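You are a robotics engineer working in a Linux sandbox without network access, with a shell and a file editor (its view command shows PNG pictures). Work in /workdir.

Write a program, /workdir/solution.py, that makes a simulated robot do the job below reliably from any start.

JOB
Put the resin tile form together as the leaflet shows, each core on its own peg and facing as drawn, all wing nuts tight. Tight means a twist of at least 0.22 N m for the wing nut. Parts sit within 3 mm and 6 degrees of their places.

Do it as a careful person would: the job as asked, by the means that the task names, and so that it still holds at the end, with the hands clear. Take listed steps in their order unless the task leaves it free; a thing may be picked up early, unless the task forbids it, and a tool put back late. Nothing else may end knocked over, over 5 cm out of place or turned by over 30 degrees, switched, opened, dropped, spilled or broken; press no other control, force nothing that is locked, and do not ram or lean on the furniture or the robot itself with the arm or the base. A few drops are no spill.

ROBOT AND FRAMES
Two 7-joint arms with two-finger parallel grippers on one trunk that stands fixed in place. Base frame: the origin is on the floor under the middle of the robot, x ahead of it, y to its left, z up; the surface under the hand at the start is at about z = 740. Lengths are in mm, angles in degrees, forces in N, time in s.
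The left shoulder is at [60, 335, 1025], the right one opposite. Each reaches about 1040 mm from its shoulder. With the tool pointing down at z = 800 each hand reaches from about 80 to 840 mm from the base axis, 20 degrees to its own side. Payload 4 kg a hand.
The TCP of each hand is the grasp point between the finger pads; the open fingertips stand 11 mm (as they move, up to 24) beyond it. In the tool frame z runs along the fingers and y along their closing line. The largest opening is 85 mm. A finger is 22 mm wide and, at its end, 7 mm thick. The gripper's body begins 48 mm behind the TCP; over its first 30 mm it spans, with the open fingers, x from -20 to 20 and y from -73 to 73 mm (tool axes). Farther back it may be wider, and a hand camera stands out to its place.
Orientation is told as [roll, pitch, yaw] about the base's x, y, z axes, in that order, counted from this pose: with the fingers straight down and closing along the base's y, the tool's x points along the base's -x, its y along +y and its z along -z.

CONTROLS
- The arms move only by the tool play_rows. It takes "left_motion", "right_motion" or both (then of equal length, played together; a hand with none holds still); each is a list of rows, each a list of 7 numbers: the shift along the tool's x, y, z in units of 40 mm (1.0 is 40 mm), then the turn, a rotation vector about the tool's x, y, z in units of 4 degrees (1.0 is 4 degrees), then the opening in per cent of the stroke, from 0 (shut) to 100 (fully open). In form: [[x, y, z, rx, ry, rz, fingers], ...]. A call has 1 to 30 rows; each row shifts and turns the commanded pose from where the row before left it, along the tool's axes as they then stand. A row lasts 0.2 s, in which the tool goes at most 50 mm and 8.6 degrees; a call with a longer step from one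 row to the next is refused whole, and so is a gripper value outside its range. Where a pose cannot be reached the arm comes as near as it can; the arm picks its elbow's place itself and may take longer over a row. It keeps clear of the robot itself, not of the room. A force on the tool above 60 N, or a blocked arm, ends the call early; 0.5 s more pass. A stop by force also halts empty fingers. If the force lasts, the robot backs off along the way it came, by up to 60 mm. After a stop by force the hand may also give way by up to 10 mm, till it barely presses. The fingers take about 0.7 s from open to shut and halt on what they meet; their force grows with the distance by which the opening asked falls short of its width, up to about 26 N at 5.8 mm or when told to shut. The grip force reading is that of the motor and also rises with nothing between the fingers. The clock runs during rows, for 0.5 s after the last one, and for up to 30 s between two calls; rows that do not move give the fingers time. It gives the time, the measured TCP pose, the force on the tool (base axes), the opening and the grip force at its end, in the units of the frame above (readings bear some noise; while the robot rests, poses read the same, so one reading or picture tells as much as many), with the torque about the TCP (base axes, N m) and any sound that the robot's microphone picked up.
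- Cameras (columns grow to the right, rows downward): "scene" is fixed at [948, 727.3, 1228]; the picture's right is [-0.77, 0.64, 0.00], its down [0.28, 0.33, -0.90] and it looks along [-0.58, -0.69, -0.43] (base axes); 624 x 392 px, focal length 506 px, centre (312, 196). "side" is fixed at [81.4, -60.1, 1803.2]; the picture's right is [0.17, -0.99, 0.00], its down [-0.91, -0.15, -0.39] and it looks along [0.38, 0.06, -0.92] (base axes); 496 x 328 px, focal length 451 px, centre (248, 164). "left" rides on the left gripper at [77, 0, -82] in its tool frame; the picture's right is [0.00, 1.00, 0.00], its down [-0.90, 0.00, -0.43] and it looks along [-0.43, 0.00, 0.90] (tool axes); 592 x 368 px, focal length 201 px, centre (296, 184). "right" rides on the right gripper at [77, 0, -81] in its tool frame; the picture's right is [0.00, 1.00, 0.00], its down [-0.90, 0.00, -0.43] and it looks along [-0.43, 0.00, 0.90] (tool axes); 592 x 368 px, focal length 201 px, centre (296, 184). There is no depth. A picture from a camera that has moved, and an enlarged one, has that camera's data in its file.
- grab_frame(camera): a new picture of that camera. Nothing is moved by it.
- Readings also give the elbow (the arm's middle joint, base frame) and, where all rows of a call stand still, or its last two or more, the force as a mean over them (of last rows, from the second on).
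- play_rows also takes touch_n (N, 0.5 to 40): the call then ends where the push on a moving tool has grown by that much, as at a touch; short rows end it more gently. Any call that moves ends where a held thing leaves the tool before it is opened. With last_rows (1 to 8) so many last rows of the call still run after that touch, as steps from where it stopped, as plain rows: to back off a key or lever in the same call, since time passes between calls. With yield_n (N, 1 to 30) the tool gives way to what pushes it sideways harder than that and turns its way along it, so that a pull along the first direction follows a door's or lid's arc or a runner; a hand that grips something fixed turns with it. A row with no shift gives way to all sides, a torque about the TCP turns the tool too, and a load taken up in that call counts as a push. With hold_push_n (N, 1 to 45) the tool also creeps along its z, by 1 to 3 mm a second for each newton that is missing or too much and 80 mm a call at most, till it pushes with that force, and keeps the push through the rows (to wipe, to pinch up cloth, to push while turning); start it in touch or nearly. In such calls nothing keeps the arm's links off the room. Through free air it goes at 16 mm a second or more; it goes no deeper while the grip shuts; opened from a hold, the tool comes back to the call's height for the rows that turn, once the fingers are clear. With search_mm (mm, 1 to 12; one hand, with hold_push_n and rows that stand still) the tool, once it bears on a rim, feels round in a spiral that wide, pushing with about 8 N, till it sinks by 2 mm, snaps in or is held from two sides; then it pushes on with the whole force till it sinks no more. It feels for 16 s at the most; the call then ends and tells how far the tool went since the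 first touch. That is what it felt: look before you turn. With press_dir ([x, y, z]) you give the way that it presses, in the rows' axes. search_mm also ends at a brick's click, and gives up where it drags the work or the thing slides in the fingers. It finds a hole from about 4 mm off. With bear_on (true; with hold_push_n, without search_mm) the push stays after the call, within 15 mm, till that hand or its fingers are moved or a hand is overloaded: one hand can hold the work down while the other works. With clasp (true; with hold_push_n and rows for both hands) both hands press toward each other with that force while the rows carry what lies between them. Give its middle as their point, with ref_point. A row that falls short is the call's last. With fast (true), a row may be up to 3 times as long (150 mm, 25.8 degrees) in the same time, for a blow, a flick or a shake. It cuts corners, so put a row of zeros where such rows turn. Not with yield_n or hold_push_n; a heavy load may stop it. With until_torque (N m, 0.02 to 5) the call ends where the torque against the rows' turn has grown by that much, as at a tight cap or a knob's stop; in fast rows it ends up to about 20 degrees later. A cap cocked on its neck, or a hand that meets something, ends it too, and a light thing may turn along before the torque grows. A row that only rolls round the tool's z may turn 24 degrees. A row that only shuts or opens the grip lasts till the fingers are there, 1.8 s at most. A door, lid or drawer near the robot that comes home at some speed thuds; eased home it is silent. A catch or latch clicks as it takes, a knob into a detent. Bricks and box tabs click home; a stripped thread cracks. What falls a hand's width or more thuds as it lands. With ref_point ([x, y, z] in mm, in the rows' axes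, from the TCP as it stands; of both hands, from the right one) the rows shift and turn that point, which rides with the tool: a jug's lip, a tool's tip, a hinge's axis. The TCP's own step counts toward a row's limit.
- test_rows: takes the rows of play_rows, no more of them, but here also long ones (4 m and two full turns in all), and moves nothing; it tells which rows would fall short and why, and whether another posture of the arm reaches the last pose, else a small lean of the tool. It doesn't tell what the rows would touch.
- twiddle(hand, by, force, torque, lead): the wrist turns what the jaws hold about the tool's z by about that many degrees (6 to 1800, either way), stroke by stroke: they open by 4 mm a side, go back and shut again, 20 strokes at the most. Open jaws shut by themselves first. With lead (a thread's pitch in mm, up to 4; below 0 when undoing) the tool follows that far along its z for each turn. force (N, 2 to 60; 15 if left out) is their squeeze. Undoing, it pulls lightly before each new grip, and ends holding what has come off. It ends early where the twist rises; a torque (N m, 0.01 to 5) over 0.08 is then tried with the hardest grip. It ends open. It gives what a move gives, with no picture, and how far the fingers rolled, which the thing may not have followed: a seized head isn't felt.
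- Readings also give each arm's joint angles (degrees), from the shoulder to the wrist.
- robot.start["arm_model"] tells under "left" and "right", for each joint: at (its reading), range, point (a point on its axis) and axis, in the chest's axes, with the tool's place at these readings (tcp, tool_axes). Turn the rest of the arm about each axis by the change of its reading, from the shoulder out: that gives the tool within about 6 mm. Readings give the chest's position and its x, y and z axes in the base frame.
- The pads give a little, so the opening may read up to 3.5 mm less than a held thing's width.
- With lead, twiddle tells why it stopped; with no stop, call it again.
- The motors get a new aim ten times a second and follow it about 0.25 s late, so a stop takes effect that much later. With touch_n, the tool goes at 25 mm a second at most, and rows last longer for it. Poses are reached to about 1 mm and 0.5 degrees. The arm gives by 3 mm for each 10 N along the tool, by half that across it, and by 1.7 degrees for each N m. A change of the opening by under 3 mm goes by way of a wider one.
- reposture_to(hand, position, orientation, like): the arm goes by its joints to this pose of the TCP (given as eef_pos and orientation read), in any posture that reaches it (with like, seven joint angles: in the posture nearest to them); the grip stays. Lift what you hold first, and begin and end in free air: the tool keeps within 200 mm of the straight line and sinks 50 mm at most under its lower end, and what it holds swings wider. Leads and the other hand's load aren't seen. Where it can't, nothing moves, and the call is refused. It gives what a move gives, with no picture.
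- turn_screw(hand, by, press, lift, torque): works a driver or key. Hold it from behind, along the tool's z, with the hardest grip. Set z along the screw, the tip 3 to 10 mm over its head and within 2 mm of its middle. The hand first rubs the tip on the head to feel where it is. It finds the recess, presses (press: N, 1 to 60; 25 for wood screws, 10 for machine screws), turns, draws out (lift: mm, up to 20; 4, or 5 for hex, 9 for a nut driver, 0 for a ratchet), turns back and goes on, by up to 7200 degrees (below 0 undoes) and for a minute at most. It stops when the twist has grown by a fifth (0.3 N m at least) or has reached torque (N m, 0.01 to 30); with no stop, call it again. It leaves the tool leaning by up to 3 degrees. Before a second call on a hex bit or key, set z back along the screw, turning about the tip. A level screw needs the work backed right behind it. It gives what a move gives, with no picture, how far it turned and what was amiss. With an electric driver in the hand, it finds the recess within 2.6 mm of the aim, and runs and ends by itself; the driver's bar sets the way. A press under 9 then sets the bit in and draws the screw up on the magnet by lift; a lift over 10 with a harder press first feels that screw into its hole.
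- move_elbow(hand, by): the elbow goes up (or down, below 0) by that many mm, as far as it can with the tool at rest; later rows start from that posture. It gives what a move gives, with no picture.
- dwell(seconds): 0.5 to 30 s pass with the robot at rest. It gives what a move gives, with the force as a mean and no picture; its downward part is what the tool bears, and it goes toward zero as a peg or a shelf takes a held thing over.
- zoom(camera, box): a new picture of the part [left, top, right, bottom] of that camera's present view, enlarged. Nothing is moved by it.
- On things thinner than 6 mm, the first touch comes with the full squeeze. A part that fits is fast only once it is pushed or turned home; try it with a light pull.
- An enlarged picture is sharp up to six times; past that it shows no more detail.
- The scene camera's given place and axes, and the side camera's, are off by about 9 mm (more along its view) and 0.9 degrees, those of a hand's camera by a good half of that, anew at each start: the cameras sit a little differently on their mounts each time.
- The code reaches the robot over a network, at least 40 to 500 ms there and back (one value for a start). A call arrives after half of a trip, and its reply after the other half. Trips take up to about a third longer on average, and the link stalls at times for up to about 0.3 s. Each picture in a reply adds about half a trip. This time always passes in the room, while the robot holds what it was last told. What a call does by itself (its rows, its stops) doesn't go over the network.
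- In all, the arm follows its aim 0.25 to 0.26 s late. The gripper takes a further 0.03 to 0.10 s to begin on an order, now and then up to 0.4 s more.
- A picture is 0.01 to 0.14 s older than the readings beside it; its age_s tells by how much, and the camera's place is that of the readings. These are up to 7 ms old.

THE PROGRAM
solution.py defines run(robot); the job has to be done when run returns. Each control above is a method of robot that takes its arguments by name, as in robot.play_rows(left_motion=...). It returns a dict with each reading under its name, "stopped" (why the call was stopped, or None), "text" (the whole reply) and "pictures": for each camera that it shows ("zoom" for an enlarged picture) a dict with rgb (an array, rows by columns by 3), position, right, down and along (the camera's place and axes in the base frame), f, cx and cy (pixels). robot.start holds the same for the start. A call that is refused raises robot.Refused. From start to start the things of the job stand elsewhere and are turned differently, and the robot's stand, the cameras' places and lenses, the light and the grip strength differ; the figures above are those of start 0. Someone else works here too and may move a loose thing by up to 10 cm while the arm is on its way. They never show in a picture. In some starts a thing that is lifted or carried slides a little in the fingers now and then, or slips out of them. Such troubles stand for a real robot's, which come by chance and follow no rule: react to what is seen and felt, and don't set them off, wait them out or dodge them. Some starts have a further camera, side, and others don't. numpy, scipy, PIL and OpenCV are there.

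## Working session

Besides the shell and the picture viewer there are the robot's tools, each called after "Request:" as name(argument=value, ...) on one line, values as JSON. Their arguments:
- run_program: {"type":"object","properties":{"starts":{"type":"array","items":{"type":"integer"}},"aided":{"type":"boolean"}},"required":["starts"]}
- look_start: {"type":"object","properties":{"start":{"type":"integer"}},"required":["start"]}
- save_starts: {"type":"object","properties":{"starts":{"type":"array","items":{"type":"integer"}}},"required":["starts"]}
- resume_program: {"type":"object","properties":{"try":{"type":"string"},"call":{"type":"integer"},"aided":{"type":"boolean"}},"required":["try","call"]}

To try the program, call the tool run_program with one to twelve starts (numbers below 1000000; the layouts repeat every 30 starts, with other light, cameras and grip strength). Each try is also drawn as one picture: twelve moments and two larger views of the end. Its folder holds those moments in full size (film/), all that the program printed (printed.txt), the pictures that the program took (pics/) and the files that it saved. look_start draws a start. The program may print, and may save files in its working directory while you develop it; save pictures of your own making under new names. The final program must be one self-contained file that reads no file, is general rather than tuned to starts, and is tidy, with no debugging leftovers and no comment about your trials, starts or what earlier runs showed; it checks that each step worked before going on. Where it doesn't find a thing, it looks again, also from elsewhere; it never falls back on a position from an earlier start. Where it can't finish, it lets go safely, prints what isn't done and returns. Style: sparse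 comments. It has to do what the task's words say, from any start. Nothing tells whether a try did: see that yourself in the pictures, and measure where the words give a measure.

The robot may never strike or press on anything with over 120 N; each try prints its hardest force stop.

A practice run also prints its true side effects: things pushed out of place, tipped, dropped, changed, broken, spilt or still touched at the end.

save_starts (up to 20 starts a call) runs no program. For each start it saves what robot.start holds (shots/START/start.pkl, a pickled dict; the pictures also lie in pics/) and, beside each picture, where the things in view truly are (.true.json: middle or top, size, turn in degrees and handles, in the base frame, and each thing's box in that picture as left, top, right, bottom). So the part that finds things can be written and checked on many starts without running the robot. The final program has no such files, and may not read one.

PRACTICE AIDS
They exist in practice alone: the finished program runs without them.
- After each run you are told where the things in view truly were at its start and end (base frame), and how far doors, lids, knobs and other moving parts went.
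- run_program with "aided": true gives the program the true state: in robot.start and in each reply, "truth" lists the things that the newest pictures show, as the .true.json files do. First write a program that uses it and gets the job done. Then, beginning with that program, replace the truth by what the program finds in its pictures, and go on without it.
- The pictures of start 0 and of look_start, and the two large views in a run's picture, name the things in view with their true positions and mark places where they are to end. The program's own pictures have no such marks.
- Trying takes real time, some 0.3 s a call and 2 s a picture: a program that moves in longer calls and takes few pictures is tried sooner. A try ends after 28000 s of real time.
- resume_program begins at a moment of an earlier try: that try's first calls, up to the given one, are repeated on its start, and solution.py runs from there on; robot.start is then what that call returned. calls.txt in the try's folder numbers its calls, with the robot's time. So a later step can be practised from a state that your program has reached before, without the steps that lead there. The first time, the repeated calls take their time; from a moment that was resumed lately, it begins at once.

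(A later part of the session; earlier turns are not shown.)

```bash
cd /workdir; cat tmp/x_hard.py; for s in 2 4 5 8 10 11 12 15 19 22 28 29; do echo "== $s"; grep -E "TROUBLE|PRINT|SOUND|END|resync|elbow" runs/014_start$s/log.txt | cut -c1-200 | head -30; done
```

```text
def MAIN(robot):
    A = Assembly(robot)
    cores = A.set_up()
    def tilt(t): return angle(t.shape.symmetries[:, 2], t.T[2, :3]).min()
    hard = [t for t in A.things if t.shape in PARTS and t.shape is not NUT and tilt(t) > (20 if t.shape is BAR else 30)]
    for t in hard:
        A.shunned.clear()
        for attempt in range(6):
            log('===== right', t.shape.name, attempt)
            try:
                A.recover(); A.inspect(t)
                if tilt(t) < 4: log('RIGHTED', t.shape.name); break
                plan = A.planner(t).plan(pose([5000, 0, 0])[None])
                if not plan.arm: A.drag(t); continue
                log('plan', plan.arm.name, plan.cost, 'grasp', P(plan.grasp), plan.width, 'tool', P(t.T @ plan.grasp @ plan.slant), P(plan.slant))
                A.pick(t, plan); arm = plan.arm
                if nearest_rest(t.shape, plan.target)[1] > 10 and (t.shape is WALL or t.moves > 1): arm = A.hand_over(arm)
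                A.put_down(arm)
            except Trouble as e:
                log('TROUBLE', e)
                if t not in A.things: break
    for t in A.loose(NUT):
        if tilt(t) > 15: t.moves, t.score = 0.01, 0.9
    count = max(1, sum(tilt(t) > 15 for t in A.loose(NUT)))
    try:
        for x, y in (STUDS[::-1] if len(hard) % 2 else STUDS)[:count]:
            A.install(NUT, pose([x, y, NUT_SEAT]), 13)
    except Trouble as e: print('Stopped', e)
    A.clear()
== 2
4     elbow [97.00 -397.00 1440.00] [-58.00 11.00 -38.00 100.00 7.00 72.00 107.00] [203.00 75.00 -92.00]
7     elbow [343.00 204.00 1309.00] [25.00 48.00 -27.00 33.00 20.00 101.00 140.00] [28.00 102.00 139.00]
12     elbow [256.00 232.00 1384.00] [28.00 32.00 -17.00 50.00 35.00 87.00 125.00] [65.00 92.00 120.00]
18   resync left [0.9 -1.4 -1.2]^[-0.0 0.2]0.1
18     elbow [339.00 264.00 1333.00] [14.00 43.00 -28.00 66.00 19.00 75.00 140.00] [117.00 76.00 136.00]
22   resync left [-2.1 -0.0 0.1]^[0.2 -0.0]0.2
22     elbow [266.00 415.00 1386.00] [-21.00 32.00 -35.00 93.00 -8.00 54.00 146.00] [227.00 53.00 138.00]
28     elbow [-82.00 289.00 1418.00] [-19.00 -20.00 -68.00 110.00 10.00 60.00 -9.00] [155.00 86.00 -58.00]
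33   resync left [-0.7 -1.3 0.2]^[-0.0 -0.0]0.0
33     elbow [267.00 437.00 1375.00] [-25.00 34.00 -60.00 110.00 13.00 33.00 -40.00] [159.00 33.00 -30.00]
37     elbow [154.00 279.00 1432.00] [33.00 15.00 -9.00 128.00 44.00 10.00 -88.00] [66.00 31.00 -120.00]
44     elbow [89.00 611.00 1335.00] [-81.00 42.00 -100.00 100.00 42.00 89.00 67.00] [202.00 75.00 92.00]
48     elbow [392.00 -224.00 1263.00] [19.00 56.00 -50.00 49.00 39.00 87.00 126.00] [64.00 84.00 -133.00]
52     elbow [290.00 -216.00 1360.00] [29.00 38.00 -48.00 79.00 54.00 77.00 111.00] [164.00 74.00 -114.00]
56     elbow [277.00 -479.00 1356.00] [-32.00 39.00 -66.00 91.00 11.00 51.00 108.00] [218.00 51.00 -123.00]
62     elbow [73.00 -36.00 1321.00] [89.00 45.00 50.00 82.00 -13.00 64.00 -49.00] [168.00 76.00 94.00]
67     elbow [113.00 -175.00 1411.00] [74.00 22.00 33.00 118.00 -38.00 16.00 -17.00] [128.00 31.00 117.00]
74     elbow [110.00 -350.00 1441.00] [-14.00 7.00 13.00 102.00 -2.00 71.00 117.00] [203.00 75.00 -92.00]
77   resync left [1.7 -0.6 -0.0]^[0.1 0.1]0.0
77     elbow [68.00 663.00 1288.00] [-87.00 52.00 -94.00 78.00 46.00 113.00 92.00] [170.00 96.00 119.00]
81   resync left [-2.6 1.7 0.7]^[-0.2 0.0]-0.1
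81     elbow [319.00 551.00 1276.00] [-39.00 54.00 -69.00 39.00 52.00 106.00 91.00] [45.00 98.00 101.00]
85   resync left [0.4 -1.3 -1.1]^[0.0 0.1]-0.0
85     elbow [327.00 508.00 1296.00] [-32.00 51.00 -71.00 50.00 49.00 102.00 74.00] [74.00 93.00 86.00]
89     elbow [-1.00 552.00 1380.00] [-102.00 34.00 -111.00 89.00 32.00 102.00 85.00] [215.00 93.00 106.00]
92     elbow [10.00 489.00 1413.00] [-103.00 24.00 -121.00 96.00 21.00 96.00 72.00] [220.00 93.00 81.00]
97   resync left [-0.1 2.1 0.5]^[0.0 -0.0]0.0
97     elbow [342.00 435.00 1318.00] [-19.00 46.00 -62.00 53.00 40.00 98.00 63.00] [78.00 93.00 73.00]
100     elbow [411.00 327.00 1255.00] [2.00 57.00 -54.00 38.00 39.00 112.00 57.00] [40.00 108.00 64.00]
104     elbow [287.00 472.00 1348.00] [-29.00 41.00 -97.00 93.00 40.00 93.00 112.00] [227.00 80.00 135.00]
== 4
3   resync right [-1.7 0.7 0.9]^[0.0 0.0]-0.0
3     elbow [77.00 -485.00 1417.00] [-81.00 23.00 -76.00 100.00 23.00 76.00 90.00] [205.00 75.00 -92.00]
6   resync left [-1.5 -5.4 2.6]^[0.0 0.0]-0.1
6     elbow [355.00 205.00 1297.00] [24.00 50.00 -35.00 31.00 27.00 103.00 138.00] [27.00 103.00 139.00]
10   resync left [0.2 5.1 -1.9]^[0.2 0.0]-0.1
10     elbow [275.00 210.00 1370.00] [30.00 36.00 -25.00 41.00 41.00 93.00 123.00] [41.00 96.00 121.00]
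15   resync left [-3.9 -3.5 1.5]^[0.1 -0.2]-0.1
15     elbow [357.00 244.00 1310.00] [17.00 48.00 -35.00 58.00 25.00 81.00 134.00] [92.00 81.00 134.00]
18   resync left [0.6 0.3 -2.0]^[0.0 0.1]-0.0
18     elbow [343.00 420.00 1322.00] [-16.00 46.00 -55.00 85.00 17.00 54.00 146.00] [192.00 52.00 158.00]
23   resync left [-4.6 -0.4 -3.1]^[-0.0 0.1]0.2
23     elbow [43.00 347.00 1444.00] [26.00 -3.00 -47.00 107.00 31.00 69.00 -38.00] [175.00 85.00 -59.00]
27     elbow [242.00 339.00 1404.00] [-1.00 26.00 -32.00 104.00 -15.00 38.00 -20.00] [187.00 36.00 -37.00]
30   resync left [-1.1 1.1 2.6]^[-0.1 0.0]-0.1
30     elbow [138.00 246.00 1427.00] [52.00 16.00 8.00 124.00 10.00 11.00 -58.00] [96.00 32.00 -116.00]
36   resync left [-4.8 0.7 -1.6]^[0.1 0.0]0.1
36     elbow [74.00 478.00 1419.00] [-81.00 21.00 -74.00 99.00 21.00 75.00 93.00] [202.00 75.00 92.00]
39   resync right [5.0 0.7 1.6]^[0.0 -0.2]0.1
39     elbow [406.00 -289.00 1258.00] [8.00 57.00 -67.00 59.00 51.00 90.00 120.00] [88.00 81.00 -134.00]
42   resync right [0.0 -1.8 2.8]^[-0.0 -0.1]-0.0
42     elbow [326.00 -261.00 1343.00] [17.00 41.00 -66.00 84.00 63.00 85.00 107.00] [184.00 75.00 -115.00]
46   resync right [2.3 5.4 -1.2]^[-0.0 -0.1]-0.0
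46     elbow [275.00 -556.00 1309.00] [-44.00 48.00 -87.00 93.00 32.00 58.00 94.00] [232.00 53.00 -128.00]
52   resync right [1.2 2.3 -1.5]^[-0.2 0.2]0.2
52     elbow [121.00 -101.00 1373.00] [77.00 34.00 28.00 89.00 6.00 61.00 -62.00] [196.00 76.00 93.00]
55   resync right [-0.7 1.0 2.0]^[-0.1 0.2]0.3
55     elbow [128.00 -231.00 1428.00] [59.00 16.00 17.00 123.00 -3.00 11.00 -47.00] [100.00 32.00 115.00]
62   resync right [-2.9 -3.9 3.0]^[-0.1 -0.0]0.2
62     elbow [82.00 -426.00 1434.00] [-73.00 15.00 -58.00 101.00 13.00 72.00 101.00] [205.00 75.00 -92.00]
64   resync left [2.1 -2.2 2.0]^[0.1 0.0]-0.0
== 5
3   resync right [-2.2 -1.7 0.7]^[-0.1 0.1]-0.2
3     elbow [76.00 -468.00 1421.00] [-80.00 20.00 -71.00 100.00 20.00 74.00 94.00] [205.00 75.00 -92.00]
6   resync left [-0.5 4.6 -1.4]^[0.0 0.0]-0.1
6     elbow [334.00 192.00 1313.00] [28.00 47.00 -17.00 33.00 12.00 101.00 143.00] [29.00 102.00 139.00]
13   resync left [-0.5 5.2 0.6]^[0.0 0.1]-0.1
13     elbow [166.00 81.00 1349.00] [68.00 39.00 49.00 69.00 -3.00 45.00 -20.00] [120.00 65.00 -57.00]
21   resync left [0.2 1.3 -1.2]^[-0.1 -0.1]-0.1
21     elbow [351.00 180.00 1289.00] [28.00 52.00 -10.00 46.00 9.00 68.00 144.00] [56.00 71.00 137.00]
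24   resync left [0.7 1.4 0.5]^[0.1 0.0]-0.0
24     elbow [409.00 280.00 1261.00] [9.00 57.00 -20.00 45.00 -6.00 70.00 163.00] [55.00 70.00 159.00]
29   resync left [2.7 -1.0 0.3]^[0.1 0.2]0.1
29     elbow [-2.00 93.00 1368.00] [108.00 34.00 86.00 90.00 -18.00 60.00 20.00] [200.00 78.00 -39.00]
33   resync left [-1.7 -0.8 1.1]^[-0.0 0.2]0.0
33     elbow [278.00 100.00 1300.00] [48.00 49.00 54.00 76.00 -68.00 73.00 10.00] [143.00 48.00 -33.00]
36   resync left [0.1 2.9 -0.3]^[-0.1 -0.0]0.0
36     elbow [144.00 21.00 1295.00] [77.00 49.00 70.00 97.00 -73.00 48.00 13.00] [230.00 34.00 -89.00]
40   resync left [-5.0 -2.8 1.7]^[0.0 -0.1]0.1
40     elbow [128.00 330.00 1440.00] [5.00 9.00 36.00 102.00 -5.00 71.00 122.00] [200.00 75.00 92.00]
44   resync right [-1.7 4.4 -2.0]^[-0.1 -0.1]0.1
44     elbow [383.00 -348.00 1296.00] [-2.00 51.00 -64.00 61.00 51.00 77.00 114.00] [104.00 68.00 -126.00]
47   resync right [2.1 -1.4 0.7]^[0.1 -0.1]0.0
47     elbow [382.00 -254.00 1280.00] [15.00 53.00 -52.00 63.00 65.00 81.00 115.00] [104.00 73.00 -122.00]
52   resync right [-0.4 0.9 1.3]^[-0.2 0.2]0.1
52     elbow [231.00 -506.00 1368.00] [-44.00 36.00 -66.00 98.00 11.00 44.00 28.00] [215.00 44.00 -42.00]
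56   resync right [-0.8 -1.4 0.3]^[0.2 0.2]-0.2
56     elbow [259.00 -113.00 1327.00] [49.00 44.00 10.00 68.00 14.00 69.00 -51.00] [117.00 80.00 69.00]
60     elbow [230.00 -241.00 1400.00] [30.00 27.00 -0.00 107.00 10.00 16.00 -44.00] [182.00 31.00 89.00]
66   resync right [-0.5 0.1 -5.5]^[0.2 0.0]0.1
66     elbow [78.00 -454.00 1427.00] [-77.00 18.00 -68.00 99.00 18.00 75.00 96.00] [205.00 75.00 -92.00]
69   resync left [3.0 0.3 -2.7]^[0.1 -0.2]0.1
== 8
3     elbow [91.00 -401.00 1440.00] [-62.00 11.00 -43.00 100.00 8.00 72.00 107.00] [203.00 75.00 -92.00]
6     elbow [366.00 220.00 1288.00] [21.00 52.00 -49.00 33.00 38.00 104.00 134.00] [28.00 102.00 139.00]
11     elbow [326.00 218.00 1330.00] [24.00 44.00 -37.00 29.00 52.00 99.00 130.00] [21.00 98.00 131.00]
16     elbow [394.00 285.00 1275.00] [9.00 54.00 -48.00 51.00 38.00 87.00 135.00] [67.00 85.00 142.00]
19   resync left [1.8 -0.2 -0.2]^[0.2 -0.3]-0.1
19     elbow [311.00 483.00 1325.00] [-30.00 45.00 -62.00 83.00 19.00 60.00 123.00] [182.00 58.00 138.00]
25   resync left [1.1 -1.9 0.9]^[0.2 0.0]-0.2
25     elbow [67.00 334.00 1446.00] [27.00 1.00 -37.00 104.00 34.00 69.00 -30.00] [190.00 84.00 -47.00]
28     elbow [247.00 350.00 1401.00] [-4.00 27.00 -26.00 101.00 -19.00 39.00 -10.00] [205.00 38.00 -29.00]
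32     elbow [158.00 249.00 1425.00] [42.00 17.00 7.00 121.00 3.00 12.00 -43.00] [112.00 31.00 -105.00]
37   resync left [-2.1 1.4 0.5]^[0.1 0.1]-0.2
37     elbow [75.00 474.00 1420.00] [-80.00 20.00 -72.00 100.00 20.00 74.00 93.00] [203.00 75.00 92.00]
41     elbow [400.00 -191.00 1224.00] [23.00 62.00 -49.00 30.00 42.00 97.00 135.00] [22.00 95.00 -140.00]
44     elbow [311.00 -205.00 1339.00] [28.00 43.00 -48.00 69.00 56.00 81.00 119.00] [124.00 78.00 -122.00]
48     elbow [300.00 -473.00 1340.00] [-29.00 42.00 -66.00 82.00 16.00 56.00 106.00] [180.00 55.00 -122.00]
53     elbow [118.00 -24.00 1313.00] [80.00 47.00 46.00 74.00 -12.00 68.00 -46.00] [133.00 80.00 85.00]
56     elbow [128.00 -153.00 1399.00] [72.00 26.00 38.00 111.00 -40.00 22.00 -11.00] [165.00 33.00 104.00]
62     elbow [106.00 -364.00 1442.00] [-31.00 8.00 -7.00 101.00 1.00 71.00 114.00] [203.00 75.00 -92.00]
64     elbow [94.00 536.00 1390.00] [-78.00 31.00 -64.00 97.00 29.00 71.00 97.00] [219.00 69.00 102.00]
68     elbow [363.00 524.00 1245.00] [-31.00 59.00 -48.00 30.00 40.00 99.00 99.00] [26.00 97.00 103.00]
70   resync left [1.3 -0.8 0.5]^[0.1 0.1]-0.2
70     elbow [358.00 483.00 1275.00] [-26.00 54.00 -51.00 45.00 39.00 93.00 82.00] [57.00 90.00 88.00]
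74   resync left [-1.0 1.4 1.6]^[0.1 0.1]-0.2
74     elbow [106.00 483.00 1411.00] [-70.00 23.00 -70.00 107.00 24.00 66.00 82.00] [172.00 67.00 82.00]
76   resync left [0.4 -1.1 -1.8]^[0.1 0.1]-0.2
76     elbow [142.00 438.00 1424.00] [-49.00 20.00 -68.00 108.00 20.00 65.00 64.00] [162.00 66.00 60.00]
80     elbow [376.00 423.00 1287.00] [-15.00 52.00 -51.00 49.00 38.00 92.00 69.00] [64.00 89.00 76.00]
82     elbow [399.00 338.00 1273.00] [0.00 54.00 -48.00 41.00 37.00 94.00 60.00] [45.00 92.00 66.00]
86     elbow [312.00 449.00 1340.00] [-23.00 42.00 -79.00 90.00 42.00 82.00 121.00] [215.00 72.00 138.00]
89     elbow [360.00 341.00 1322.00] [-0.00 46.00 -72.00 78.00 43.00 86.00 112.00] [163.00 76.00 127.00]
== 10
4     elbow [105.00 -365.00 1441.00] [-34.00 8.00 -10.00 101.00 1.00 71.00 114.00] [202.00 75.00 -92.00]
6   resync left [1.6 -1.3 0.3]^[0.0 0.0]0.0
6     elbow [344.00 200.00 1307.00] [26.00 48.00 -27.00 33.00 20.00 101.00 140.00] [27.00 103.00 139.00]
12   resync left [1.0 0.5 1.9]^[0.1 0.0]-0.1
12     elbow [254.00 235.00 1386.00] [28.00 31.00 -18.00 50.00 35.00 87.00 125.00] [64.00 93.00 120.00]
18   resync left [-1.4 -2.0 -1.1]^[0.2 -0.1]0.1
18     elbow [337.00 268.00 1336.00] [14.00 43.00 -28.00 66.00 19.00 75.00 140.00] [118.00 77.00 136.00]
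21     elbow [255.00 413.00 1388.00] [-22.00 31.00 -36.00 93.00 -8.00 55.00 146.00] [227.00 54.00 139.00]
27     elbow [-112.00 274.00 1404.00] [-22.00 -25.00 -64.00 110.00 3.00 60.00 -0.00] [156.00 87.00 -57.00]
32   resync left [0.3 -1.4 -2.0]^[0.2 -0.1]0.2
32     elbow [259.00 438.00 1380.00] [-27.00 33.00 -61.00 110.00 13.00 34.00 -39.00] [156.00 33.00 -30.00]
36     elbow [151.00 285.00 1433.00] [30.00 14.00 -11.00 129.00 41.00 11.00 -84.00] [62.00 31.00 -119.00]
42     elbow [92.00 604.00 1343.00] [-81.00 42.00 -99.00 100.00 41.00 89.00 68.00] [202.00 75.00 92.00]
46   resync right [-0.4 1.9 1.8]^[-0.2 -0.0]0.1
46     elbow [368.00 -201.00 1286.00] [24.00 52.00 -33.00 49.00 26.00 84.00 131.00] [65.00 84.00 -132.00]
50   resync right [-0.7 -0.9 -1.3]^[-0.3 0.1]0.1
50     elbow [246.00 -199.00 1378.00] [38.00 33.00 -30.00 79.00 43.00 70.00 118.00] [165.00 75.00 -113.00]
55   resync right [0.8 -1.4 -2.2]^[0.1 -0.0]-0.0
55     elbow [246.00 -412.00 1396.00] [-22.00 29.00 -43.00 91.00 -12.00 53.00 126.00] [219.00 52.00 -122.00]
60   resync right [-0.8 1.0 0.9]^[0.0 0.0]0.1
60     elbow [46.00 -15.00 1300.00] [94.00 48.00 60.00 83.00 -22.00 66.00 -43.00] [167.00 77.00 94.00]
64   resync right [1.6 -0.6 0.8]^[-0.0 -0.1]0.2
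64     elbow [84.00 -149.00 1403.00] [84.00 25.00 48.00 118.00 -52.00 21.00 -4.00] [130.00 32.00 116.00]
71   resync right [2.1 -1.6 0.2]^[0.2 0.2]-0.0
71     elbow [117.00 -334.00 1441.00] [3.00 8.00 33.00 102.00 -4.00 71.00 121.00] [202.00 75.00 -92.00]
73   resync left [-1.7 0.9 2.8]^[-0.2 -0.0]-0.0
73     elbow [65.00 659.00 1288.00] [-87.00 52.00 -93.00 78.00 46.00 113.00 93.00] [168.00 96.00 119.00]
77   resync left [1.3 -2.3 -4.1]^[0.1 -0.0]-0.1
77     elbow [326.00 546.00 1274.00] [-38.00 54.00 -68.00 36.00 52.00 107.00 92.00] [44.00 98.00 102.00]
80   resync left [1.8 0.9 -0.6]^[0.1 0.0]-0.0
== 11
3     elbow [90.00 -408.00 1436.00] [-63.00 12.00 -45.00 100.00 9.00 72.00 105.00] [204.00 75.00 -92.00]
6   resync left [-1.5 -0.6 0.7]^[0.0 0.0]0.0
6     elbow [330.00 187.00 1314.00] [29.00 47.00 -12.00 33.00 9.00 100.00 144.00] [31.00 102.00 139.00]
11   resync left [2.4 1.0 0.2]^[0.2 0.1]-0.2
11     elbow [297.00 204.00 1348.00] [29.00 40.00 -11.00 37.00 15.00 64.00 143.00] [35.00 67.00 137.00]
17   resync left [-0.2 -0.0 -2.1]^[-0.1 -0.2]0.3
17     elbow [310.00 207.00 1340.00] [27.00 42.00 -10.00 64.00 8.00 59.00 128.00] [110.00 62.00 116.00]
20   resync left [0.3 0.0 1.5]^[0.1 0.1]0.1
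20     elbow [385.00 306.00 1294.00] [5.00 51.00 -26.00 59.00 -4.00 63.00 161.00] [96.00 63.00 157.00]
25   resync left [1.1 -1.3 -2.7]^[-0.1 0.0]0.1
25     elbow [-53.00 110.00 1365.00] [121.00 35.00 97.00 96.00 -20.00 61.00 20.00] [227.00 79.00 -46.00]
29   resync left [2.0 -1.2 1.0]^[0.1 0.1]0.1
29     elbow [246.00 89.00 1317.00] [54.00 46.00 58.00 84.00 -69.00 73.00 12.00] [180.00 45.00 -36.00]
32     elbow [98.00 20.00 1307.00] [85.00 47.00 75.00 106.00 -76.00 48.00 16.00] [193.00 33.00 -97.00]
< truncated lines 201-223 >
...00 308.00 1444.00] [57.00 4.00 -11.00 103.00 34.00 67.00 -35.00] [199.00 81.00 -51.00]
28     elbow [260.00 288.00 1391.00] [13.00 29.00 -11.00 96.00 -28.00 43.00 -8.00] [229.00 39.00 -34.00]
31     elbow [163.00 209.00 1415.00] [53.00 22.00 15.00 116.00 -12.00 14.00 -34.00] [137.00 31.00 -107.00]
35     elbow [84.00 427.00 1433.00] [-71.00 15.00 -56.00 100.00 13.00 72.00 101.00] [202.00 75.00 92.00]
39   resync right [1.0 -1.3 0.8]^[-0.2 0.0]-0.1
39     elbow [413.00 -258.00 1238.00] [12.00 60.00 -58.00 44.00 48.00 92.00 131.00] [49.00 87.00 -141.00]
42     elbow [330.00 -238.00 1334.00] [20.00 43.00 -56.00 75.00 60.00 83.00 116.00] [150.00 76.00 -122.00]
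45   resync right [-0.1 2.5 -0.4]^[0.0 -0.0]-0.0
45     elbow [286.00 -524.00 1323.00] [-39.00 46.00 -76.00 86.00 25.00 56.00 104.00] [200.00 53.00 -128.00]
51   resync right [-1.2 0.4 1.1]^[0.3 0.2]0.0
51     elbow [135.00 -66.00 1340.00] [76.00 41.00 38.00 83.00 -3.00 62.00 -49.00] [167.00 77.00 85.00]
54     elbow [149.00 -206.00 1414.00] [56.00 21.00 21.00 117.00 -20.00 14.00 -25.00] [130.00 31.00 107.00]
60     elbow [87.00 -412.00 1439.00] [-66.00 12.00 -50.00 100.00 10.00 72.00 104.00] [204.00 75.00 -92.00]
62   resync left [-0.8 -0.0 1.4]^[-0.0 0.0]-0.2
62     elbow [134.00 522.00 1392.00] [-67.00 30.00 -49.00 78.00 21.00 97.00 109.00] [165.00 97.00 109.00]
66   resync left [1.1 0.8 -1.9]^[-0.0 -0.1]-0.2
66     elbow [358.00 495.00 1276.00] [-28.00 54.00 -40.00 38.00 32.00 95.00 94.00] [41.00 93.00 97.00]
68     elbow [361.00 446.00 1298.00] [-20.00 50.00 -42.00 47.00 31.00 91.00 80.00] [64.00 89.00 83.00]
72   resync left [-0.4 -1.5 1.6]^[-0.0 -0.1]-0.2
72     elbow [59.00 363.00 1445.00] [-73.00 5.00 -53.00 87.00 4.00 90.00 110.00] [203.00 93.00 94.00]
75     elbow [186.00 448.00 1410.00] [-39.00 25.00 -69.00 89.00 23.00 82.00 134.00] [212.00 81.00 137.00]
78   resync left [0.4 -1.0 -1.9]^[0.2 -0.1]0.1
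78     elbow [374.00 369.00 1299.00] [-6.00 49.00 -36.00 47.00 27.00 90.00 70.00] [61.00 89.00 71.00]
81     elbow [397.00 283.00 1273.00] [9.00 54.00 -36.00 36.00 29.00 95.00 61.00] [34.00 95.00 62.00]
85   resync left [-0.6 0.1 -1.7]^[0.2 -0.2]-0.1
== 15
3     elbow [77.00 -470.00 1423.00] [-79.00 20.00 -71.00 100.00 20.00 74.00 94.00] [204.00 75.00 -92.00]
6     elbow [354.00 211.00 1302.00] [23.00 49.00 -36.00 33.00 27.00 102.00 138.00] [29.00 102.00 139.00]
11     elbow [332.00 200.00 1319.00] [27.00 46.00 -31.00 30.00 33.00 68.00 122.00] [24.00 69.00 122.00]
17     elbow [355.00 214.00 1299.00] [23.00 50.00 -32.00 56.00 27.00 65.00 115.00] [83.00 66.00 115.00]
21     elbow [425.00 311.00 1244.00] [4.00 59.00 -47.00 50.00 18.00 68.00 147.00] [69.00 67.00 154.00]
26     elbow [-31.00 126.00 1380.00] [117.00 31.00 84.00 92.00 -13.00 59.00 8.00] [207.00 78.00 -47.00]
30     elbow [251.00 92.00 1313.00] [53.00 46.00 50.00 77.00 -65.00 70.00 3.00] [149.00 48.00 -39.00]
33     elbow [100.00 18.00 1304.00] [84.00 48.00 70.00 99.00 -72.00 47.00 7.00] [225.00 34.00 -95.00]
38     elbow [128.00 321.00 1444.00] [11.00 8.00 42.00 103.00 -6.00 71.00 123.00] [202.00 75.00 92.00]
42   resync right [0.8 -1.1 1.1]^[-0.3 -0.0]0.1
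42     elbow [415.00 -324.00 1254.00] [2.00 58.00 -62.00 40.00 49.00 98.00 127.00] [41.00 94.00 -137.00]
45     elbow [368.00 -299.00 1310.00] [7.00 48.00 -58.00 78.00 66.00 79.00 108.00] [161.00 70.00 -115.00]
50     elbow [165.00 -527.00 1381.00] [-60.00 33.00 -74.00 107.00 8.00 43.00 34.00] [168.00 43.00 -50.00]
55     elbow [240.00 -162.00 1364.00] [44.00 36.00 1.00 84.00 22.00 65.00 -58.00] [178.00 76.00 75.00]
58     elbow [197.00 -272.00 1418.00] [25.00 21.00 -5.00 118.00 22.00 12.00 -54.00] [119.00 30.00 99.00]
66   resync right [0.5 1.3 -0.7]^[0.1 0.1]0.1
66     elbow [88.00 -589.00 1354.00] [-81.00 39.00 -96.00 99.00 39.00 87.00 70.00] [204.00 75.00 -92.00]
68     elbow [136.00 329.00 1438.00] [8.00 10.00 42.00 81.00 -7.00 92.00 124.00] [168.00 94.00 97.00]
72     elbow [414.00 338.00 1252.00] [-1.00 57.00 33.00 27.00 -28.00 100.00 105.00] [19.00 99.00 91.00]
75     elbow [404.00 269.00 1259.00] [11.00 56.00 32.00 30.00 -26.00 98.00 94.00] [21.00 98.00 79.00]
79     elbow [93.00 320.00 1442.00] [29.00 4.00 39.00 86.00 -3.00 91.00 100.00] [190.00 93.00 76.00]
83     elbow [201.00 242.00 1412.00] [34.00 23.00 20.00 76.00 -8.00 82.00 166.00] [150.00 85.00 141.00]
87     elbow [335.00 248.00 1334.00] [19.00 42.00 40.00 33.00 -34.00 90.00 77.00] [28.00 88.00 59.00]
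90     elbow [345.00 183.00 1296.00] [29.00 49.00 38.00 36.00 -34.00 81.00 83.00] [31.00 80.00 63.00]
94     elbow [220.00 172.00 1379.00] [47.00 32.00 25.00 62.00 -13.00 88.00 155.00] [98.00 90.00 131.00]
98     elbow [134.00 309.00 1437.00] [21.00 10.00 54.00 102.00 -8.00 72.00 126.00] [202.00 75.00 92.00]
102     elbow [380.00 -382.00 1297.00] [-7.00 51.00 -89.00 69.00 53.00 102.00 114.00] [126.00 87.00 -136.00]
106     elbow [399.00 -375.00 1273.00] [-6.00 55.00 -70.00 40.00 57.00 85.00 57.00] [43.00 78.00 -68.00]
109     elbow [366.00 -417.00 1303.00] [-14.00 50.00 -71.00 33.00 55.00 94.00 56.00] [28.00 89.00 -65.00]
113     elbow [104.00 -534.00 1391.00] [-74.00 30.00 -108.00 111.00 40.00 63.00 30.00] [150.00 55.00 -46.00]
== 19
3     elbow [99.00 -379.00 1442.00] [-46.00 9.00 -24.00 101.00 4.00 71.00 111.00] [202.00 75.00 -92.00]
6   resync left [-1.2 -1.1 -2.6]^[0.0 -0.1]0.0
6     elbow [367.00 221.00 1289.00] [21.00 52.00 -49.00 32.00 38.00 105.00 135.00] [27.00 103.00 140.00]
10   resync left [0.2 1.7 3.1]^[-0.1 0.0]0.2
10     elbow [284.00 289.00 1378.00] [12.00 33.00 -43.00 52.00 50.00 92.00 122.00] [72.00 92.00 124.00]
15   resync left [2.3 -1.8 2.0]^[-0.0 -0.1]-0.1
15     elbow [364.00 340.00 1314.00] [-0.00 48.00 -52.00 70.00 36.00 79.00 132.00] [127.00 75.00 140.00]
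18   resync left [0.3 -0.4 -3.0]^[0.1 -0.0]-0.1
18     elbow [255.00 513.00 1351.00] [-41.00 40.00 -64.00 94.00 15.00 55.00 129.00] [232.00 54.00 143.00]
22     elbow [-160.00 167.00 1344.00] [-38.00 -40.00 -56.00 111.00 -18.00 64.00 30.00] [151.00 87.00 -53.00]
26   resync left [3.0 0.5 -0.6]^[0.0 -0.1]-0.2
26     elbow [193.00 120.00 1362.00] [-125.00 -35.00 -109.00 112.00 -67.00 72.00 40.00] [144.00 32.00 -24.00]
29     elbow [40.00 87.00 1371.00] [-89.00 -34.00 -96.00 130.00 -80.00 39.00 41.00] [50.00 30.00 -116.00]
34   resync left [0.1 4.1 -0.6]^[-0.1 0.1]-0.1
34     elbow [168.00 261.00 1426.00] [-154.00 -17.00 -110.00 100.00 -16.00 74.00 137.00] [204.00 75.00 92.00]
37   resync right [-0.2 -1.1 -1.1]^[-0.2 -0.0]0.0
37     elbow [380.00 -168.00 1247.00] [28.00 59.00 -40.00 36.00 34.00 91.00 130.00] [34.00 91.00 -133.00]
40     elbow [274.00 -180.00 1354.00] [36.00 39.00 -38.00 72.00 49.00 75.00 115.00] [136.00 76.00 -115.00]
44   resync right [0.6 2.3 0.4]^[-0.0 -0.1]-0.0
44     elbow [292.00 -425.00 1362.00] [-20.00 37.00 -54.00 85.00 3.00 53.00 110.00] [195.00 53.00 -118.00]
49   resync right [-0.9 0.7 1.2]^[-0.3 -0.1]-0.0
49     elbow [73.00 -6.00 1292.00] [90.00 50.00 53.00 74.00 -18.00 69.00 -49.00] [134.00 79.00 92.00]
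52   resync right [-0.6 -0.5 -1.4]^[0.1 0.2]0.2
52     elbow [92.00 -133.00 1392.00] [83.00 28.00 45.00 112.00 -49.00 23.00 -11.00] [163.00 33.00 112.00]
59   resync right [3.9 1.5 1.8]^[0.1 0.0]0.1
59     elbow [114.00 -347.00 1444.00] [-13.00 8.00 13.00 102.00 -2.00 71.00 117.00] [202.00 75.00 -92.00]
64   resync left [-0.0 0.1 2.2]^[-0.0 -0.2]-0.1
64     elbow [72.00 308.00 1446.00] [-144.00 -2.00 -66.00 102.00 -31.00 78.00 70.00] [192.00 69.00 43.00]
69   resync left [-0.2 -1.9 1.8]^[-0.1 0.1]-0.2
69     elbow [309.00 572.00 1254.00] [-42.00 57.00 -58.00 40.00 46.00 97.00 99.00] [48.00 92.00 107.00]
== 22
3   resync right [0.1 -0.9 -2.2]^[0.1 -0.1]-0.1
3     elbow [75.00 -466.00 1420.00] [-79.00 20.00 -72.00 100.00 20.00 75.00 94.00] [205.00 75.00 -92.00]
6   resync left [-3.9 -1.7 -0.4]^[0.0 0.0]-0.1
6     elbow [348.00 198.00 1302.00] [26.00 49.00 -26.00 31.00 20.00 102.00 141.00] [29.00 102.00 139.00]
11   resync left [2.7 0.2 -1.6]^[-0.1 0.2]-0.1
11     elbow [316.00 277.00 1355.00] [14.00 39.00 -54.00 52.00 51.00 66.00 124.00] [72.00 62.00 129.00]
17   resync left [1.2 0.5 -1.9]^[0.0 0.1]-0.1
17     elbow [403.00 201.00 1232.00] [22.00 62.00 -48.00 34.00 41.00 94.00 133.00] [32.00 91.00 138.00]
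20   resync left [1.5 2.8 -0.0]^[0.0 -0.2]-0.1
20     elbow [403.00 403.00 1253.00] [-10.00 58.00 -65.00 71.00 33.00 62.00 136.00] [135.00 57.00 156.00]
26   resync left [1.9 0.8 1.7]^[-0.0 -0.1]-0.1
26     elbow [78.00 288.00 1443.00] [73.00 6.00 4.00 101.00 33.00 65.00 -36.00] [209.00 80.00 -53.00]
30     elbow [261.00 255.00 1387.00] [22.00 31.00 -4.00 92.00 -31.00 45.00 -10.00] [218.00 40.00 -38.00]
33   resync left [-0.1 1.4 -0.5]^[-0.1 -0.0]-0.3
33     elbow [157.00 182.00 1407.00] [58.00 24.00 19.00 112.00 -19.00 16.00 -31.00] [156.00 32.00 -108.00]
39     elbow [83.00 426.00 1434.00] [-71.00 14.00 -56.00 100.00 12.00 72.00 102.00] [201.00 75.00 92.00]
42   resync right [-1.6 -2.2 1.1]^[0.1 -0.0]0.0
42     elbow [420.00 -308.00 1244.00] [5.00 59.00 -64.00 53.00 51.00 91.00 129.00] [74.00 83.00 -141.00]
46   resync right [2.8 3.3 -1.0]^[0.2 0.1]-0.1
46     elbow [336.00 -268.00 1337.00] [14.00 43.00 -62.00 81.00 63.00 84.00 114.00] [173.00 74.00 -122.00]
51   resync right [0.0 2.8 0.5]^[0.0 -0.1]0.2
51     elbow [155.00 -507.00 1401.00] [-58.00 29.00 -75.00 112.00 2.00 42.00 34.00] [146.00 42.00 -44.00]
56   resync right [-1.0 -2.9 -0.9]^[-0.1 0.0]-0.2
56     elbow [209.00 -145.00 1372.00] [52.00 34.00 1.00 87.00 22.00 64.00 -68.00] [193.00 75.00 85.00]
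60   resync right [2.1 -0.7 -0.8]^[-0.2 0.0]-0.2
60     elbow [172.00 -261.00 1424.00] [34.00 18.00 -3.00 121.00 24.00 11.00 -64.00] [103.00 30.00 109.00]
67   resync right [-2.7 -2.6 -3.2]^[0.0 -0.1]0.1
67     elbow [74.00 -562.00 1377.00] [-83.00 34.00 -92.00 100.00 34.00 83.00 76.00] [205.00 75.00 -92.00]
69   resync left [-2.4 -2.0 -0.3]^[0.1 0.2]0.0
69     elbow [118.00 463.00 1422.00] [-63.00 20.00 -44.00 73.00 15.00 107.00 111.00] [151.00 108.00 106.00]
== 28
4   resync right [-1.4 -0.5 1.9]^[0.3 -0.0]-0.1
4     elbow [78.00 -477.00 1420.00] [-79.00 21.00 -72.00 100.00 21.00 75.00 93.00] [204.00 75.00 -92.00]
7     elbow [352.00 205.00 1303.00] [24.00 49.00 -32.00 32.00 24.00 102.00 139.00] [27.00 103.00 139.00]
12   resync left [-1.4 2.3 -3.3]^[-0.1 0.1]0.2
12     elbow [319.00 280.00 1353.00] [13.00 40.00 -56.00 52.00 52.00 66.00 124.00] [73.00 61.00 129.00]
18   resync left [-2.5 -5.4 1.4]^[0.1 -0.1]0.2
18     elbow [406.00 190.00 1223.00] [23.00 63.00 -50.00 33.00 43.00 94.00 133.00] [32.00 91.00 138.00]
22     elbow [409.00 401.00 1249.00] [-10.00 59.00 -66.00 71.00 34.00 62.00 135.00] [136.00 57.00 156.00]
28   resync left [-3.8 -0.2 -0.1]^[0.0 0.3]0.1
28     elbow [81.00 292.00 1443.00] [68.00 6.00 -2.00 102.00 34.00 64.00 -38.00] [206.00 80.00 -54.00]
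32   resync left [-1.2 1.5 -0.2]^[0.1 -0.0]-0.1
32     elbow [268.00 261.00 1382.00] [20.00 31.00 -8.00 92.00 -28.00 44.00 -13.00] [220.00 40.00 -38.00]
36     elbow [164.00 188.00 1406.00] [56.00 24.00 15.00 113.00 -15.00 14.00 -35.00] [154.00 31.00 -109.00]
41   resync left [-0.6 -1.7 3.7]^[0.1 0.2]0.1
41     elbow [82.00 451.00 1428.00] [-76.00 18.00 -65.00 100.00 17.00 73.00 97.00] [202.00 75.00 92.00]
45   resync right [-0.3 3.4 -0.8]^[-0.1 0.0]-0.1
45     elbow [419.00 -310.00 1245.00] [5.00 59.00 -65.00 54.00 51.00 90.00 128.00] [79.00 81.00 -141.00]
49   resync right [0.4 -2.0 -1.2]^[-0.2 -0.2]0.1
49     elbow [337.00 -276.00 1338.00] [13.00 43.00 -64.00 83.00 63.00 84.00 113.00] [179.00 74.00 -121.00]
54     elbow [153.00 -512.00 1392.00] [-59.00 30.00 -76.00 113.00 3.00 41.00 33.00] [141.00 42.00 -44.00]
60   resync right [1.6 2.0 0.8]^[0.2 0.2]0.1
60     elbow [211.00 -150.00 1373.00] [52.00 34.00 0.00 89.00 23.00 62.00 -68.00] [197.00 74.00 86.00]
64   resync right [-0.7 -1.3 0.6]^[-0.0 -0.1]0.1
64     elbow [182.00 -269.00 1422.00] [29.00 19.00 -10.00 122.00 38.00 11.00 -78.00] [99.00 30.00 111.00]
71   resync right [0.6 -1.9 -2.5]^[0.1 0.2]0.2
71     elbow [78.00 -576.00 1365.00] [-82.00 37.00 -95.00 100.00 37.00 85.00 73.00] [204.00 75.00 -92.00]
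73   resync left [0.4 1.4 -1.9]^[0.1 0.1]-0.0
73     elbow [76.00 423.00 1435.00] [-76.00 14.00 -67.00 99.00 13.00 76.00 96.00] [205.00 77.00 88.00]
77   resync left [1.4 0.8 -0.3]^[-0.3 -0.0]0.1
77     elbow [272.00 486.00 1353.00] [-36.00 39.00 -30.00 54.00 -2.00 90.00 12.00] [83.00 90.00 9.00]
== 29
3     elbow [102.00 -368.00 1439.00] [-34.00 8.00 -10.00 101.00 2.00 71.00 113.00] [201.00 75.00 -92.00]
8     elbow [128.00 261.00 1436.00] [47.00 13.00 3.00 82.00 3.00 66.00 -45.00] [175.00 71.00 -66.00]
12     elbow [160.00 280.00 1431.00] [30.00 15.00 6.00 91.00 7.00 35.00 -14.00] [217.00 45.00 -46.00]
20     elbow [387.00 271.00 1283.00] [11.00 53.00 -26.00 33.00 21.00 97.00 140.00] [32.00 97.00 138.00]
23   resync left [-0.9 -1.3 0.5]^[-0.0 -0.0]-0.2
23     elbow [309.00 438.00 1348.00] [-22.00 41.00 -38.00 74.00 0.00 62.00 143.00] [154.00 62.00 143.00]
28     elbow [80.00 293.00 1443.00] [69.00 5.00 29.00 119.00 54.00 34.00 -6.00] [122.00 60.00 -23.00]
33     elbow [256.00 323.00 1397.00] [4.00 28.00 -5.00 97.00 -32.00 45.00 8.00] [222.00 39.00 -21.00]
36     elbow [174.00 244.00 1421.00] [40.00 20.00 17.00 117.00 -17.00 14.00 -15.00] [127.00 31.00 -94.00]
40   resync left [0.8 1.5 -0.2]^[0.1 -0.0]-0.2
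40     elbow [90.00 405.00 1435.00] [-64.00 12.00 -46.00 100.00 9.00 72.00 106.00] [200.00 75.00 92.00]
44     elbow [356.00 -206.00 1295.00] [24.00 51.00 -30.00 51.00 25.00 68.00 118.00] [70.00 69.00 -117.00]
47   resync right [0.1 -1.2 -0.9]^[-0.1 -0.0]0.0
47     elbow [314.00 -140.00 1299.00] [38.00 49.00 -22.00 52.00 41.00 74.00 119.00] [71.00 77.00 -116.00]
51   resync right [-0.5 0.3 1.4]^[-0.1 -0.2]0.0
51     elbow [335.00 -380.00 1341.00] [-9.00 42.00 -41.00 67.00 -0.00 60.00 116.00] [121.00 60.00 -118.00]
56     elbow [177.00 3.00 1250.00] [72.00 56.00 46.00 50.00 -17.00 80.00 -46.00] [62.00 88.00 74.00]
60     elbow [147.00 -94.00 1359.00] [71.00 36.00 44.00 96.00 -46.00 32.00 -11.00] [227.00 36.00 91.00]
67   resync right [1.2 -2.0 1.4]^[0.1 -0.0]-0.1
67     elbow [110.00 -355.00 1441.00] [-24.00 8.00 2.00 102.00 -0.00 71.00 116.00] [201.00 75.00 -92.00]
70   resync left [-0.5 1.8 0.8]^[0.3 0.0]-0.3
70     elbow [203.00 570.00 1338.00] [-58.00 42.00 -35.00 52.00 22.00 106.00 121.00] [77.00 106.00 121.00]
73   resync left [0.1 -1.5 0.0]^[-0.0 -0.2]-0.1
73     elbow [284.00 547.00 1305.00] [-43.00 48.00 -33.00 52.00 24.00 85.00 107.00] [80.00 84.00 107.00]
76   resync left [0.4 -1.8 -0.3]^[-0.1 -0.2]-0.1
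76     elbow [337.00 449.00 1317.00] [-22.00 46.00 -32.00 40.00 27.00 78.00 91.00] [51.00 77.00 91.00]
80   resync left [0.2 1.7 1.8]^[-0.1 0.2]-0.2
80     elbow [128.00 426.00 1427.00] [-51.00 17.00 -39.00 91.00 11.00 76.00 100.00] [221.00 79.00 90.00]
82     elbow [172.00 436.00 1414.00] [-41.00 22.00 -42.00 70.00 14.00 108.00 106.00] [138.00 109.00 102.00]
86   resync left [-1.2 -2.1 0.9]^[-0.2 0.1]0.0
```

```bash
cd /workdir; for s in 2 4 5 8 10 11 12 15 19 22 28 29; do echo "== $s"; grep -E "TROUBLE|PRINT|SOUND|END|RIGHTED" runs/014_start$s/log.txt | cut -c1-160 | head -14; done
```

```text
== 2
518 END real 1068.07 calls 253 cpu 108.71 {'play_rows': 459, 'test_rows': 79, 'zoom': 71}
== 4
212 RIGHTED green core
611 END real 1288.58 calls 412 cpu 108.88 {'play_rows': 721, 'test_rows': 67, 'zoom': 67}
== 5
199 TROUBLE stopped in row 27 (left hand): the held thing left the tool; the commanded pose is now the measured one
395 TROUBLE the right hand finds no way
482 RIGHTED clamp bar
505 PRINT wing nut: stopped in row 5 (right hand): the held thing left the tool; the commanded pose is now the measured one; trying again
578 PRINT wing nut: the fingers did not close on it; trying again
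612 SOUND thud
612 PRINT wing nut: stopped in row 6 (left hand): the held thing left the tool; the commanded pose is now the measured one; trying again
1132 PRINT wing nut: stopped in row 3 (right hand): the held thing left the tool; the commanded pose is now the measured one; trying again
1490 END real 2655.18 calls 888 cpu 236.62 {'play_rows': 1637, 'test_rows': 253, 'zoom': 163}
== 8
188 TROUBLE a divider is not where it was
767 END real 1571.98 calls 413 cpu 127.80 {'play_rows': 923, 'test_rows': 83, 'zoom': 83}
== 10
281 RIGHTED blue core
313 PRINT wing nut: stopped in row 5 (right hand): the held thing left the tool; the commanded pose is now the measured one; trying again
314 PRINT wing nut: stopped in row 1 (right hand): the held thing left the tool; the commanded pose is now the measured one; trying again
401 SOUND thud
401 PRINT wing nut: stopped in row 7 (right hand): the held thing left the tool; the commanded pose is now the measured one; trying again
923 END real 1685.00 calls 473 cpu 153.29 {'play_rows': 936, 'test_rows': 131, 'zoom': 118}
== 11
272 RIGHTED wall
292 TROUBLE the right hand finds no way
368 TROUBLE it seems to have been moved
437 RIGHTED yellow core
542 RIGHTED blue core
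777 END real 1568.12 calls 463 cpu 173.62 {'play_rows': 699, 'test_rows': 192, 'zoom': 122}
== 12
240 RIGHTED wall
578 END real 1333.27 calls 362 cpu 116.23 {'play_rows': 706, 'test_rows': 70, 'zoom': 82}
== 15
230 RIGHTED red core
294 TROUBLE stopped in row 7 (left hand): the held thing left the tool; the commanded pose is now the measured one
315 RIGHTED clamp bar
338 PRINT wing nut: stopped in row 1 (left hand): the held thing left the tool; the commanded pose is now the measured one; trying again
339 PRINT wing nut: stopped in row 3 (left hand): the held thing left the tool; the commanded pose is now the measured one; trying again
611 END real 1289.39 calls 322 cpu 128.14 {'play_rows': 637, 'test_rows': 92, 'zoom': 81}
== 19
244 RIGHTED red core
280 TROUBLE a clamp bar is not where it was
343 PRINT wing nut: stopped in row 8 (left hand): the held thing left the tool; the commanded pose is now the measured one; trying again
392 PRINT wing nut: the fingers did not close on it; trying again
426 PRINT wing nut: the fingers did not close on it; trying again
694 END real 1427.59 calls 437 cpu 168.36 {'play_rows': 666, 'test_rows': 132, 'zoom': 105}
== 22
796 END real 1552.23 calls 438 cpu 121.64 {'play_rows': 920, 'test_rows': 83, 'zoom': 78}
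== 28
273 RIGHTED red core
333 RIGHTED blue core
362 TROUBLE a clamp bar is not where it was
1018 END real 1976.36 calls 545 cpu 137.75 {'play_rows': 1297, 'test_rows': 100, 'zoom': 96}
== 29
180 TROUBLE a divider is not where it was
192 TROUBLE the left hand finds no way
265 RIGHTED clamp bar
531 END real 1160.75 calls 304 cpu 129.07 {'play_rows': 501, 'test_rows': 94, 'zoom': 77}
```

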